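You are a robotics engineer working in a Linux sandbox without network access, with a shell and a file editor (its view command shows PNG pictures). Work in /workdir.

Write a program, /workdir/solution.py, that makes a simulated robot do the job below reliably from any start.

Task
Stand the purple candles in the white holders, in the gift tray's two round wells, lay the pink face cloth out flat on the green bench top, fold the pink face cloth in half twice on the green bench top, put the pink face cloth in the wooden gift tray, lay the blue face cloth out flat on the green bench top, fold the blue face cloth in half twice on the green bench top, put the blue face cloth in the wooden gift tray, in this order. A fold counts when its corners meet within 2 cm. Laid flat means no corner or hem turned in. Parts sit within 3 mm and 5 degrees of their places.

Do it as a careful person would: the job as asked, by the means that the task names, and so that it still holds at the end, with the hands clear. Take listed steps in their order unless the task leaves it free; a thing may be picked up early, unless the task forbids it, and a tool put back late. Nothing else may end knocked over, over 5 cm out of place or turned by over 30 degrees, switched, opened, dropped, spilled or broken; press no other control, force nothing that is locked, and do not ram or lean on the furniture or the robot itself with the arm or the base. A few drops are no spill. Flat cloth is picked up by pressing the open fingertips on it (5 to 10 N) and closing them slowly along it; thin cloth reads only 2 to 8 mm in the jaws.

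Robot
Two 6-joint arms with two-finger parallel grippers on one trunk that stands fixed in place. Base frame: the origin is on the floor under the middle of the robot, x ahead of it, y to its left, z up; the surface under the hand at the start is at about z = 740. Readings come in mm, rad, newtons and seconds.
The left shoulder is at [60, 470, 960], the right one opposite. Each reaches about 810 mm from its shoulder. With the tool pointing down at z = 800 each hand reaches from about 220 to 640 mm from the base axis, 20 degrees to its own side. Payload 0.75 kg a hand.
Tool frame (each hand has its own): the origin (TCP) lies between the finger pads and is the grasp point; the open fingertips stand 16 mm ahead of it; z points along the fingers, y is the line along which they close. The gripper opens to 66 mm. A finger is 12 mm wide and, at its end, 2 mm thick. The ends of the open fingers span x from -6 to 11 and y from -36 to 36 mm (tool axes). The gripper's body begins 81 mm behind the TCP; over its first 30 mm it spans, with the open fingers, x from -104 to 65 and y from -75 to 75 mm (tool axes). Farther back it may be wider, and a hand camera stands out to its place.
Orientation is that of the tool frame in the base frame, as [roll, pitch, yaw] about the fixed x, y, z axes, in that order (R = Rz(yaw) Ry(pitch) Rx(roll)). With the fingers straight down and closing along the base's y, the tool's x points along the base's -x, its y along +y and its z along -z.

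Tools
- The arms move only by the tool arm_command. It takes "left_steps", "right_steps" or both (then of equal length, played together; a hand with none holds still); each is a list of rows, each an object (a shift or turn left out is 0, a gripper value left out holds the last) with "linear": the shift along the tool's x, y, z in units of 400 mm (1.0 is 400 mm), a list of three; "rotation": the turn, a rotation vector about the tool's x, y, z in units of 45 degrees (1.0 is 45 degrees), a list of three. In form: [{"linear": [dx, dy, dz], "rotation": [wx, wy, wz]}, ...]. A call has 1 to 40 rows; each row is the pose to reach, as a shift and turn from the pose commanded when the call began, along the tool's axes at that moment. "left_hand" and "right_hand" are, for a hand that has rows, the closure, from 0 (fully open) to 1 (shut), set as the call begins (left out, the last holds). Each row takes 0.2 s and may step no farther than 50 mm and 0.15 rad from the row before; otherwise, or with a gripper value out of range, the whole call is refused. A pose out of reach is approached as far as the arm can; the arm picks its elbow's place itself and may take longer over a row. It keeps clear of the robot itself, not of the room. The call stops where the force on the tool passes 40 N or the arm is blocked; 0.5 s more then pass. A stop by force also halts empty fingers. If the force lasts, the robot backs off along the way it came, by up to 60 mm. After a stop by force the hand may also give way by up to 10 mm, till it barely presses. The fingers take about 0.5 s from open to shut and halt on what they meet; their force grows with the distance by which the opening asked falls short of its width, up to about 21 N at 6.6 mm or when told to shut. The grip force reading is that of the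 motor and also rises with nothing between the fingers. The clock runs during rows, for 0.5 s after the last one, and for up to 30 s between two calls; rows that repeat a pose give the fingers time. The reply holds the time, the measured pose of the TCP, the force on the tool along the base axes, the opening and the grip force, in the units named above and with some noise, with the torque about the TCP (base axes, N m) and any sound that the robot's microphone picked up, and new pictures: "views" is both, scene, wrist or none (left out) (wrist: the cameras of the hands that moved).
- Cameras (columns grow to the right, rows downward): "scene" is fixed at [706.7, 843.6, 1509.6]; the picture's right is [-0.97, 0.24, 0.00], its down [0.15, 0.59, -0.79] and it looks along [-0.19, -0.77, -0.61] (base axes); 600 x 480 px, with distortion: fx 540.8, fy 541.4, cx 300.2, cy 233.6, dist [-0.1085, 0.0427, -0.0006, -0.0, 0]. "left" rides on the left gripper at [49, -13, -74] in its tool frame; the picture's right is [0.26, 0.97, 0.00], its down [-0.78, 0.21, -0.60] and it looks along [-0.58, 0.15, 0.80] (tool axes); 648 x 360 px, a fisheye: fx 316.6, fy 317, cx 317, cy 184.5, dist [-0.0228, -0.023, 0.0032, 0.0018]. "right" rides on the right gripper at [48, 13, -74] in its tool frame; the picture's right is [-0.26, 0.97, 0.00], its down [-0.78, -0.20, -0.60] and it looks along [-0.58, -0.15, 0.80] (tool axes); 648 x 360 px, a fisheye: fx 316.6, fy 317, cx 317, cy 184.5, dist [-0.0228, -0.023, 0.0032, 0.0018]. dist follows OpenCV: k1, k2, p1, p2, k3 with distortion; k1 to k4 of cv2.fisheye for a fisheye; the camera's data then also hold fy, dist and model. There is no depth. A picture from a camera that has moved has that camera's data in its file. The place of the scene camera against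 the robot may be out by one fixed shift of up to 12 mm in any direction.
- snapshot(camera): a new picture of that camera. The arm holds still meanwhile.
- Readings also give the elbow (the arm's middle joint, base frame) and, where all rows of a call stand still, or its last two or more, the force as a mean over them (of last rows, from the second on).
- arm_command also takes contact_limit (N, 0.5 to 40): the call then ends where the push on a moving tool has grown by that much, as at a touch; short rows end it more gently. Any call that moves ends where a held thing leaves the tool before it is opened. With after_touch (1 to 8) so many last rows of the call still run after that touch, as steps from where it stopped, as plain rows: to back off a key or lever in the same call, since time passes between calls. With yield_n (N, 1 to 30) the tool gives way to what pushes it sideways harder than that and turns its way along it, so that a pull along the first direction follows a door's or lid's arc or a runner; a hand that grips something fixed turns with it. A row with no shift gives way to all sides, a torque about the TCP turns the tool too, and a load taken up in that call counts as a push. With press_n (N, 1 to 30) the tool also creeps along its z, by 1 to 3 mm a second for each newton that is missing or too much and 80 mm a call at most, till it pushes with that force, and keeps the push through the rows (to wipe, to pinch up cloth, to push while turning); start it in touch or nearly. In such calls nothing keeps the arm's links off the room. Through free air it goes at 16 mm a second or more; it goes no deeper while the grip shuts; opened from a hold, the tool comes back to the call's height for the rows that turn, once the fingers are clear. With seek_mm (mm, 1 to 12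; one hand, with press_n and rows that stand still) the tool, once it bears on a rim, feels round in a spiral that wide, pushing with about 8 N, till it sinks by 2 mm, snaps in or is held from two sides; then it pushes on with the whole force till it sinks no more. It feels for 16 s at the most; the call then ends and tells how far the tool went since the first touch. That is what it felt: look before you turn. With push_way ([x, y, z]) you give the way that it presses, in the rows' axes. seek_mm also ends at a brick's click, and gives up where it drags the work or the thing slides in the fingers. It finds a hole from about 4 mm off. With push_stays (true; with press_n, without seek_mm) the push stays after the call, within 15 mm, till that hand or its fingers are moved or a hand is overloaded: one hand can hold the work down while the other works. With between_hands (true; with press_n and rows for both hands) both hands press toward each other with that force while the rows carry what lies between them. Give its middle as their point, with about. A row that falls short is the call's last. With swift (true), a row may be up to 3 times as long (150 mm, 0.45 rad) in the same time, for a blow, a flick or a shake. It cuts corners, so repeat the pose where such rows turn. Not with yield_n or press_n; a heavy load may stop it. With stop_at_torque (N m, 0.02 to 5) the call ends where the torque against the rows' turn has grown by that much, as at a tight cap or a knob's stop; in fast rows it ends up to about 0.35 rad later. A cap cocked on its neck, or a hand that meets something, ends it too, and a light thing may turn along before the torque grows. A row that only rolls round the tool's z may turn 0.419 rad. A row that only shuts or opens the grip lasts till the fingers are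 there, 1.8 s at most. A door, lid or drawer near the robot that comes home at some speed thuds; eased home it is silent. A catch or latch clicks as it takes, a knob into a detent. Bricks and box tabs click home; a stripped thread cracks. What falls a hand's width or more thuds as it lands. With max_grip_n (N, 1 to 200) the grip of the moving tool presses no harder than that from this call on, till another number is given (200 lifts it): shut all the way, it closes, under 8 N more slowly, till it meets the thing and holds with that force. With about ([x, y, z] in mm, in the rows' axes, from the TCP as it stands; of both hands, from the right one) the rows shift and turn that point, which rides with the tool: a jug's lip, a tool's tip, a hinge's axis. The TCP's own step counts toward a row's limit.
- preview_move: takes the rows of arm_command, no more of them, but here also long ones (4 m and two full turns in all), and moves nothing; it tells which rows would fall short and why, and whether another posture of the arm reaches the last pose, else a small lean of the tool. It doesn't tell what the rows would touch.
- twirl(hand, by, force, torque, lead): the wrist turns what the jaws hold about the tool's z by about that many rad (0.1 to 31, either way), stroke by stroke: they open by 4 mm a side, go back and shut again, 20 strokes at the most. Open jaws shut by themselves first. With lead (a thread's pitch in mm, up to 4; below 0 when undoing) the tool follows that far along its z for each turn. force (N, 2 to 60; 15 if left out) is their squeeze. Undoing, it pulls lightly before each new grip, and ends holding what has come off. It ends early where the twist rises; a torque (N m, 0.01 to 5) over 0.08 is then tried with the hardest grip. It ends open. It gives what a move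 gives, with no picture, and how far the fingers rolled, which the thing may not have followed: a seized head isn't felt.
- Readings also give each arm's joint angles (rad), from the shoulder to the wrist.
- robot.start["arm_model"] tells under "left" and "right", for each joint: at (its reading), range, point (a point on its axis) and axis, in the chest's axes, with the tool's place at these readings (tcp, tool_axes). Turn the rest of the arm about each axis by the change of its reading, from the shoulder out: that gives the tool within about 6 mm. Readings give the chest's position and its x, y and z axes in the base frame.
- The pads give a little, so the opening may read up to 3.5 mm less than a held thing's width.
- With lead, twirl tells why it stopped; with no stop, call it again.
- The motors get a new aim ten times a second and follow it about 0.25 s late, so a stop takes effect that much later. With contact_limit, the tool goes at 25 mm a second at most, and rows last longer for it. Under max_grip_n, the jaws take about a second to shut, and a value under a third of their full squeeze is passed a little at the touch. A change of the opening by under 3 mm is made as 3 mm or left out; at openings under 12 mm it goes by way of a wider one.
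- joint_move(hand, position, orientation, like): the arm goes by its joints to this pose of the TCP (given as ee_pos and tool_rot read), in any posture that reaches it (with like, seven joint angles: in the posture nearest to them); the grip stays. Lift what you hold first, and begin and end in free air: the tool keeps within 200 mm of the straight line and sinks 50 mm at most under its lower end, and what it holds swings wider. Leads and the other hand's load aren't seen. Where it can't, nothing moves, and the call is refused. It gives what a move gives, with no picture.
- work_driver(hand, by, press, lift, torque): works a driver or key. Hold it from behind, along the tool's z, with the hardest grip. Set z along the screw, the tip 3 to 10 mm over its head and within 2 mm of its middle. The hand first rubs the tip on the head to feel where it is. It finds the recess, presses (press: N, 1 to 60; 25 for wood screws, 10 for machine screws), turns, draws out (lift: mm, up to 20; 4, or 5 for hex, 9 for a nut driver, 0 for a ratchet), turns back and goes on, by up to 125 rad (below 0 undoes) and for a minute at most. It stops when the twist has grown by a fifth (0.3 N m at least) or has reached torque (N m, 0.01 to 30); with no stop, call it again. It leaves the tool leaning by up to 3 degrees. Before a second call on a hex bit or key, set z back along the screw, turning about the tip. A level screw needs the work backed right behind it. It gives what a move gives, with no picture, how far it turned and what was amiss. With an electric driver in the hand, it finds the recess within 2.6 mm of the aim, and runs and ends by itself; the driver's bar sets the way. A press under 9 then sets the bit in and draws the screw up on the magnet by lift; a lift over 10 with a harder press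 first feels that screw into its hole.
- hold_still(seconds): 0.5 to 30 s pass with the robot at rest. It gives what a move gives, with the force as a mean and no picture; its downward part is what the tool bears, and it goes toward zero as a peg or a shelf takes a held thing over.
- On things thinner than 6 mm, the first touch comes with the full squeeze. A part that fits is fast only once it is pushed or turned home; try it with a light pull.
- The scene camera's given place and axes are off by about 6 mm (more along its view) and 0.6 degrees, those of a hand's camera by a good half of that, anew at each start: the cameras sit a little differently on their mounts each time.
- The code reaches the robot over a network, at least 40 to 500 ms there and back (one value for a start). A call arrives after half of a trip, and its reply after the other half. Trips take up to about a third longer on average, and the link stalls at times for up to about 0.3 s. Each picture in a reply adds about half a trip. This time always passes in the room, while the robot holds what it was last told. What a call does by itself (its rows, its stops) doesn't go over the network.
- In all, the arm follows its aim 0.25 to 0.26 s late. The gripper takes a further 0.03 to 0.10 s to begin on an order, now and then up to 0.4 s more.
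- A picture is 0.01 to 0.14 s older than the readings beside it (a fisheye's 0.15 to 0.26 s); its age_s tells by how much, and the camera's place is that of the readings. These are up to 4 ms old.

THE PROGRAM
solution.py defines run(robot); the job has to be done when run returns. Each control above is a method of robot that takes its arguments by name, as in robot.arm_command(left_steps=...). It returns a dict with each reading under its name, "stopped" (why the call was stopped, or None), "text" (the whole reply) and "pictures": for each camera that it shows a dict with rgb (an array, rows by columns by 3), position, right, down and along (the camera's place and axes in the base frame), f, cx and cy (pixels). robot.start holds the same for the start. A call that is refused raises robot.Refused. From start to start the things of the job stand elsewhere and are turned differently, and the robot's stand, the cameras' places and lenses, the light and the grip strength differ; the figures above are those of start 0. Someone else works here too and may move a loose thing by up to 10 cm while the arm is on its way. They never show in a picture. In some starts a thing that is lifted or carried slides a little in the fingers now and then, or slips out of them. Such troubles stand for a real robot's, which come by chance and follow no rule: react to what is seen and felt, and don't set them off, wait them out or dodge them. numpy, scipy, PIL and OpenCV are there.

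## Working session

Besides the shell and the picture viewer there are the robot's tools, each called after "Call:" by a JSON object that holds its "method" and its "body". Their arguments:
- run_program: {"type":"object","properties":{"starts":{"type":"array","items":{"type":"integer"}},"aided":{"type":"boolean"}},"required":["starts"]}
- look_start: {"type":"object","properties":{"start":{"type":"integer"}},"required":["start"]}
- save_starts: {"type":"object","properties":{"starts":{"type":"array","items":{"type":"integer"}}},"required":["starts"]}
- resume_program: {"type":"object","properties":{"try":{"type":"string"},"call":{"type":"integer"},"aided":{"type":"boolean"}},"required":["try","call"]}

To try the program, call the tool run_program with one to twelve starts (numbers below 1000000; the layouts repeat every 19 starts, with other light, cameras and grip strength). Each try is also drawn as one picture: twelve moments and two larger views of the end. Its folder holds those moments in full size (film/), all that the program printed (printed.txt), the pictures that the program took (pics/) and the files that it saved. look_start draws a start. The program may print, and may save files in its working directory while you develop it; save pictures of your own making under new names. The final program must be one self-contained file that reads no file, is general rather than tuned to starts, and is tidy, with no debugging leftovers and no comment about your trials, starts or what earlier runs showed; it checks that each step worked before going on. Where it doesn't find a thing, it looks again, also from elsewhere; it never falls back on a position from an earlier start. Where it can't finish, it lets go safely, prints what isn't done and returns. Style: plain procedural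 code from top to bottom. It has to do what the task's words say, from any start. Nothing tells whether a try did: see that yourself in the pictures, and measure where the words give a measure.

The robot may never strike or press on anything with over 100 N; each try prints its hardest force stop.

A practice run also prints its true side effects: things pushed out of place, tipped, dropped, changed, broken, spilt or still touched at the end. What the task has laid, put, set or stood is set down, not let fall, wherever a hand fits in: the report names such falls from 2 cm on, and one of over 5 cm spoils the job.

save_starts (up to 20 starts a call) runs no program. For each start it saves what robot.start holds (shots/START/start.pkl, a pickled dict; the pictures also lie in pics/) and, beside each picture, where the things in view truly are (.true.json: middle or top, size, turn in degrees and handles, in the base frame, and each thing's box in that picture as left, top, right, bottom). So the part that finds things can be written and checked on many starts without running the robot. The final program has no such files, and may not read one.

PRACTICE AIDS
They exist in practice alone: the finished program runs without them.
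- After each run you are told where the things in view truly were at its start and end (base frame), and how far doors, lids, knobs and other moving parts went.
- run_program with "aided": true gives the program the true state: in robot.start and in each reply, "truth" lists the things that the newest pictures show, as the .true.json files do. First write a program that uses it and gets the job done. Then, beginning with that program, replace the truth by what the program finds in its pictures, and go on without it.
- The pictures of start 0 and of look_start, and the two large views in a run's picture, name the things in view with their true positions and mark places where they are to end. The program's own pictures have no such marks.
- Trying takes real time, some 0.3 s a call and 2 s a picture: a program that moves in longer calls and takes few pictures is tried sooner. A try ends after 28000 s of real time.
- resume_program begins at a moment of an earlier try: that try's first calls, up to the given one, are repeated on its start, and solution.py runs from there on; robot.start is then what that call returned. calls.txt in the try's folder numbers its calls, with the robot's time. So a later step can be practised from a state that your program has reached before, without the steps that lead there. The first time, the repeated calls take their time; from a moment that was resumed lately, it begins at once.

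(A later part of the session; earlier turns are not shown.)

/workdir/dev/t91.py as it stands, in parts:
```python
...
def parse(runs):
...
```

View /workdir/view/a.png

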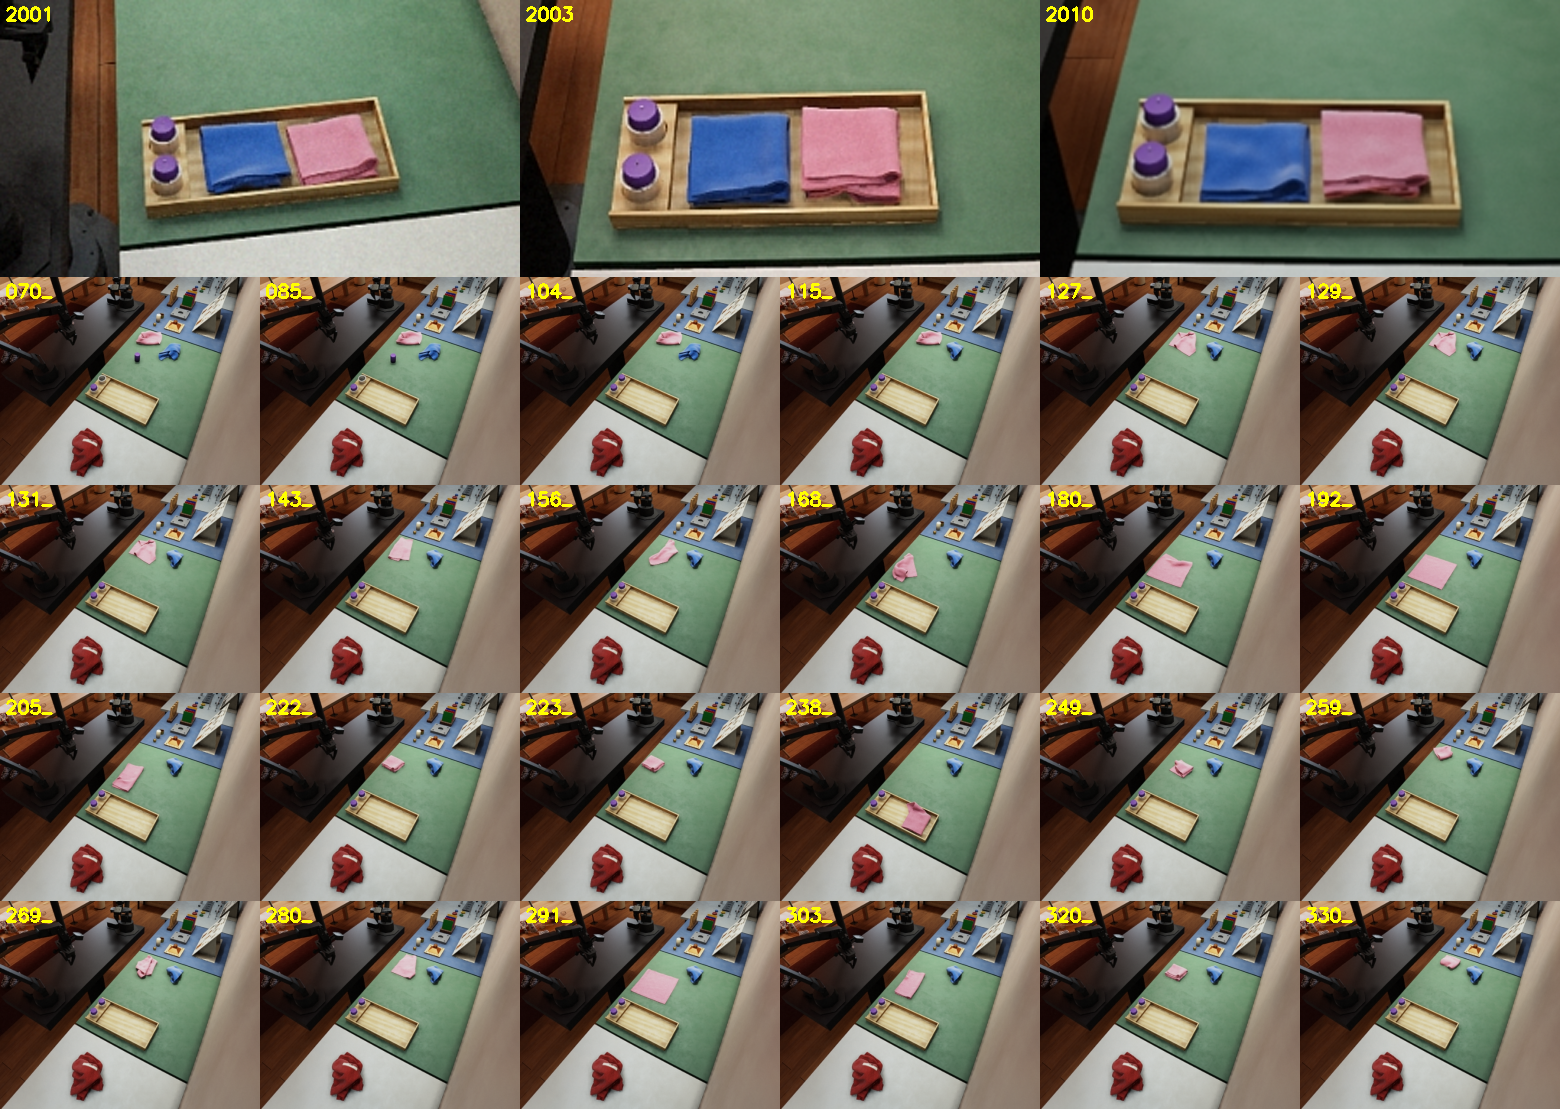

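```bash
cd /workdir && cmp solution.py src_044/solution_tidy.txt && echo identical && wc -l solution.py && python3 -c "import ast;ast.parse(open('solution.py').read());print('parses')" && grep -nE "\bopen\(|imread|pickle|np\.load|imwrite|truth" solution.py | head
```

```text
identical
1846 solution.py
parses
```

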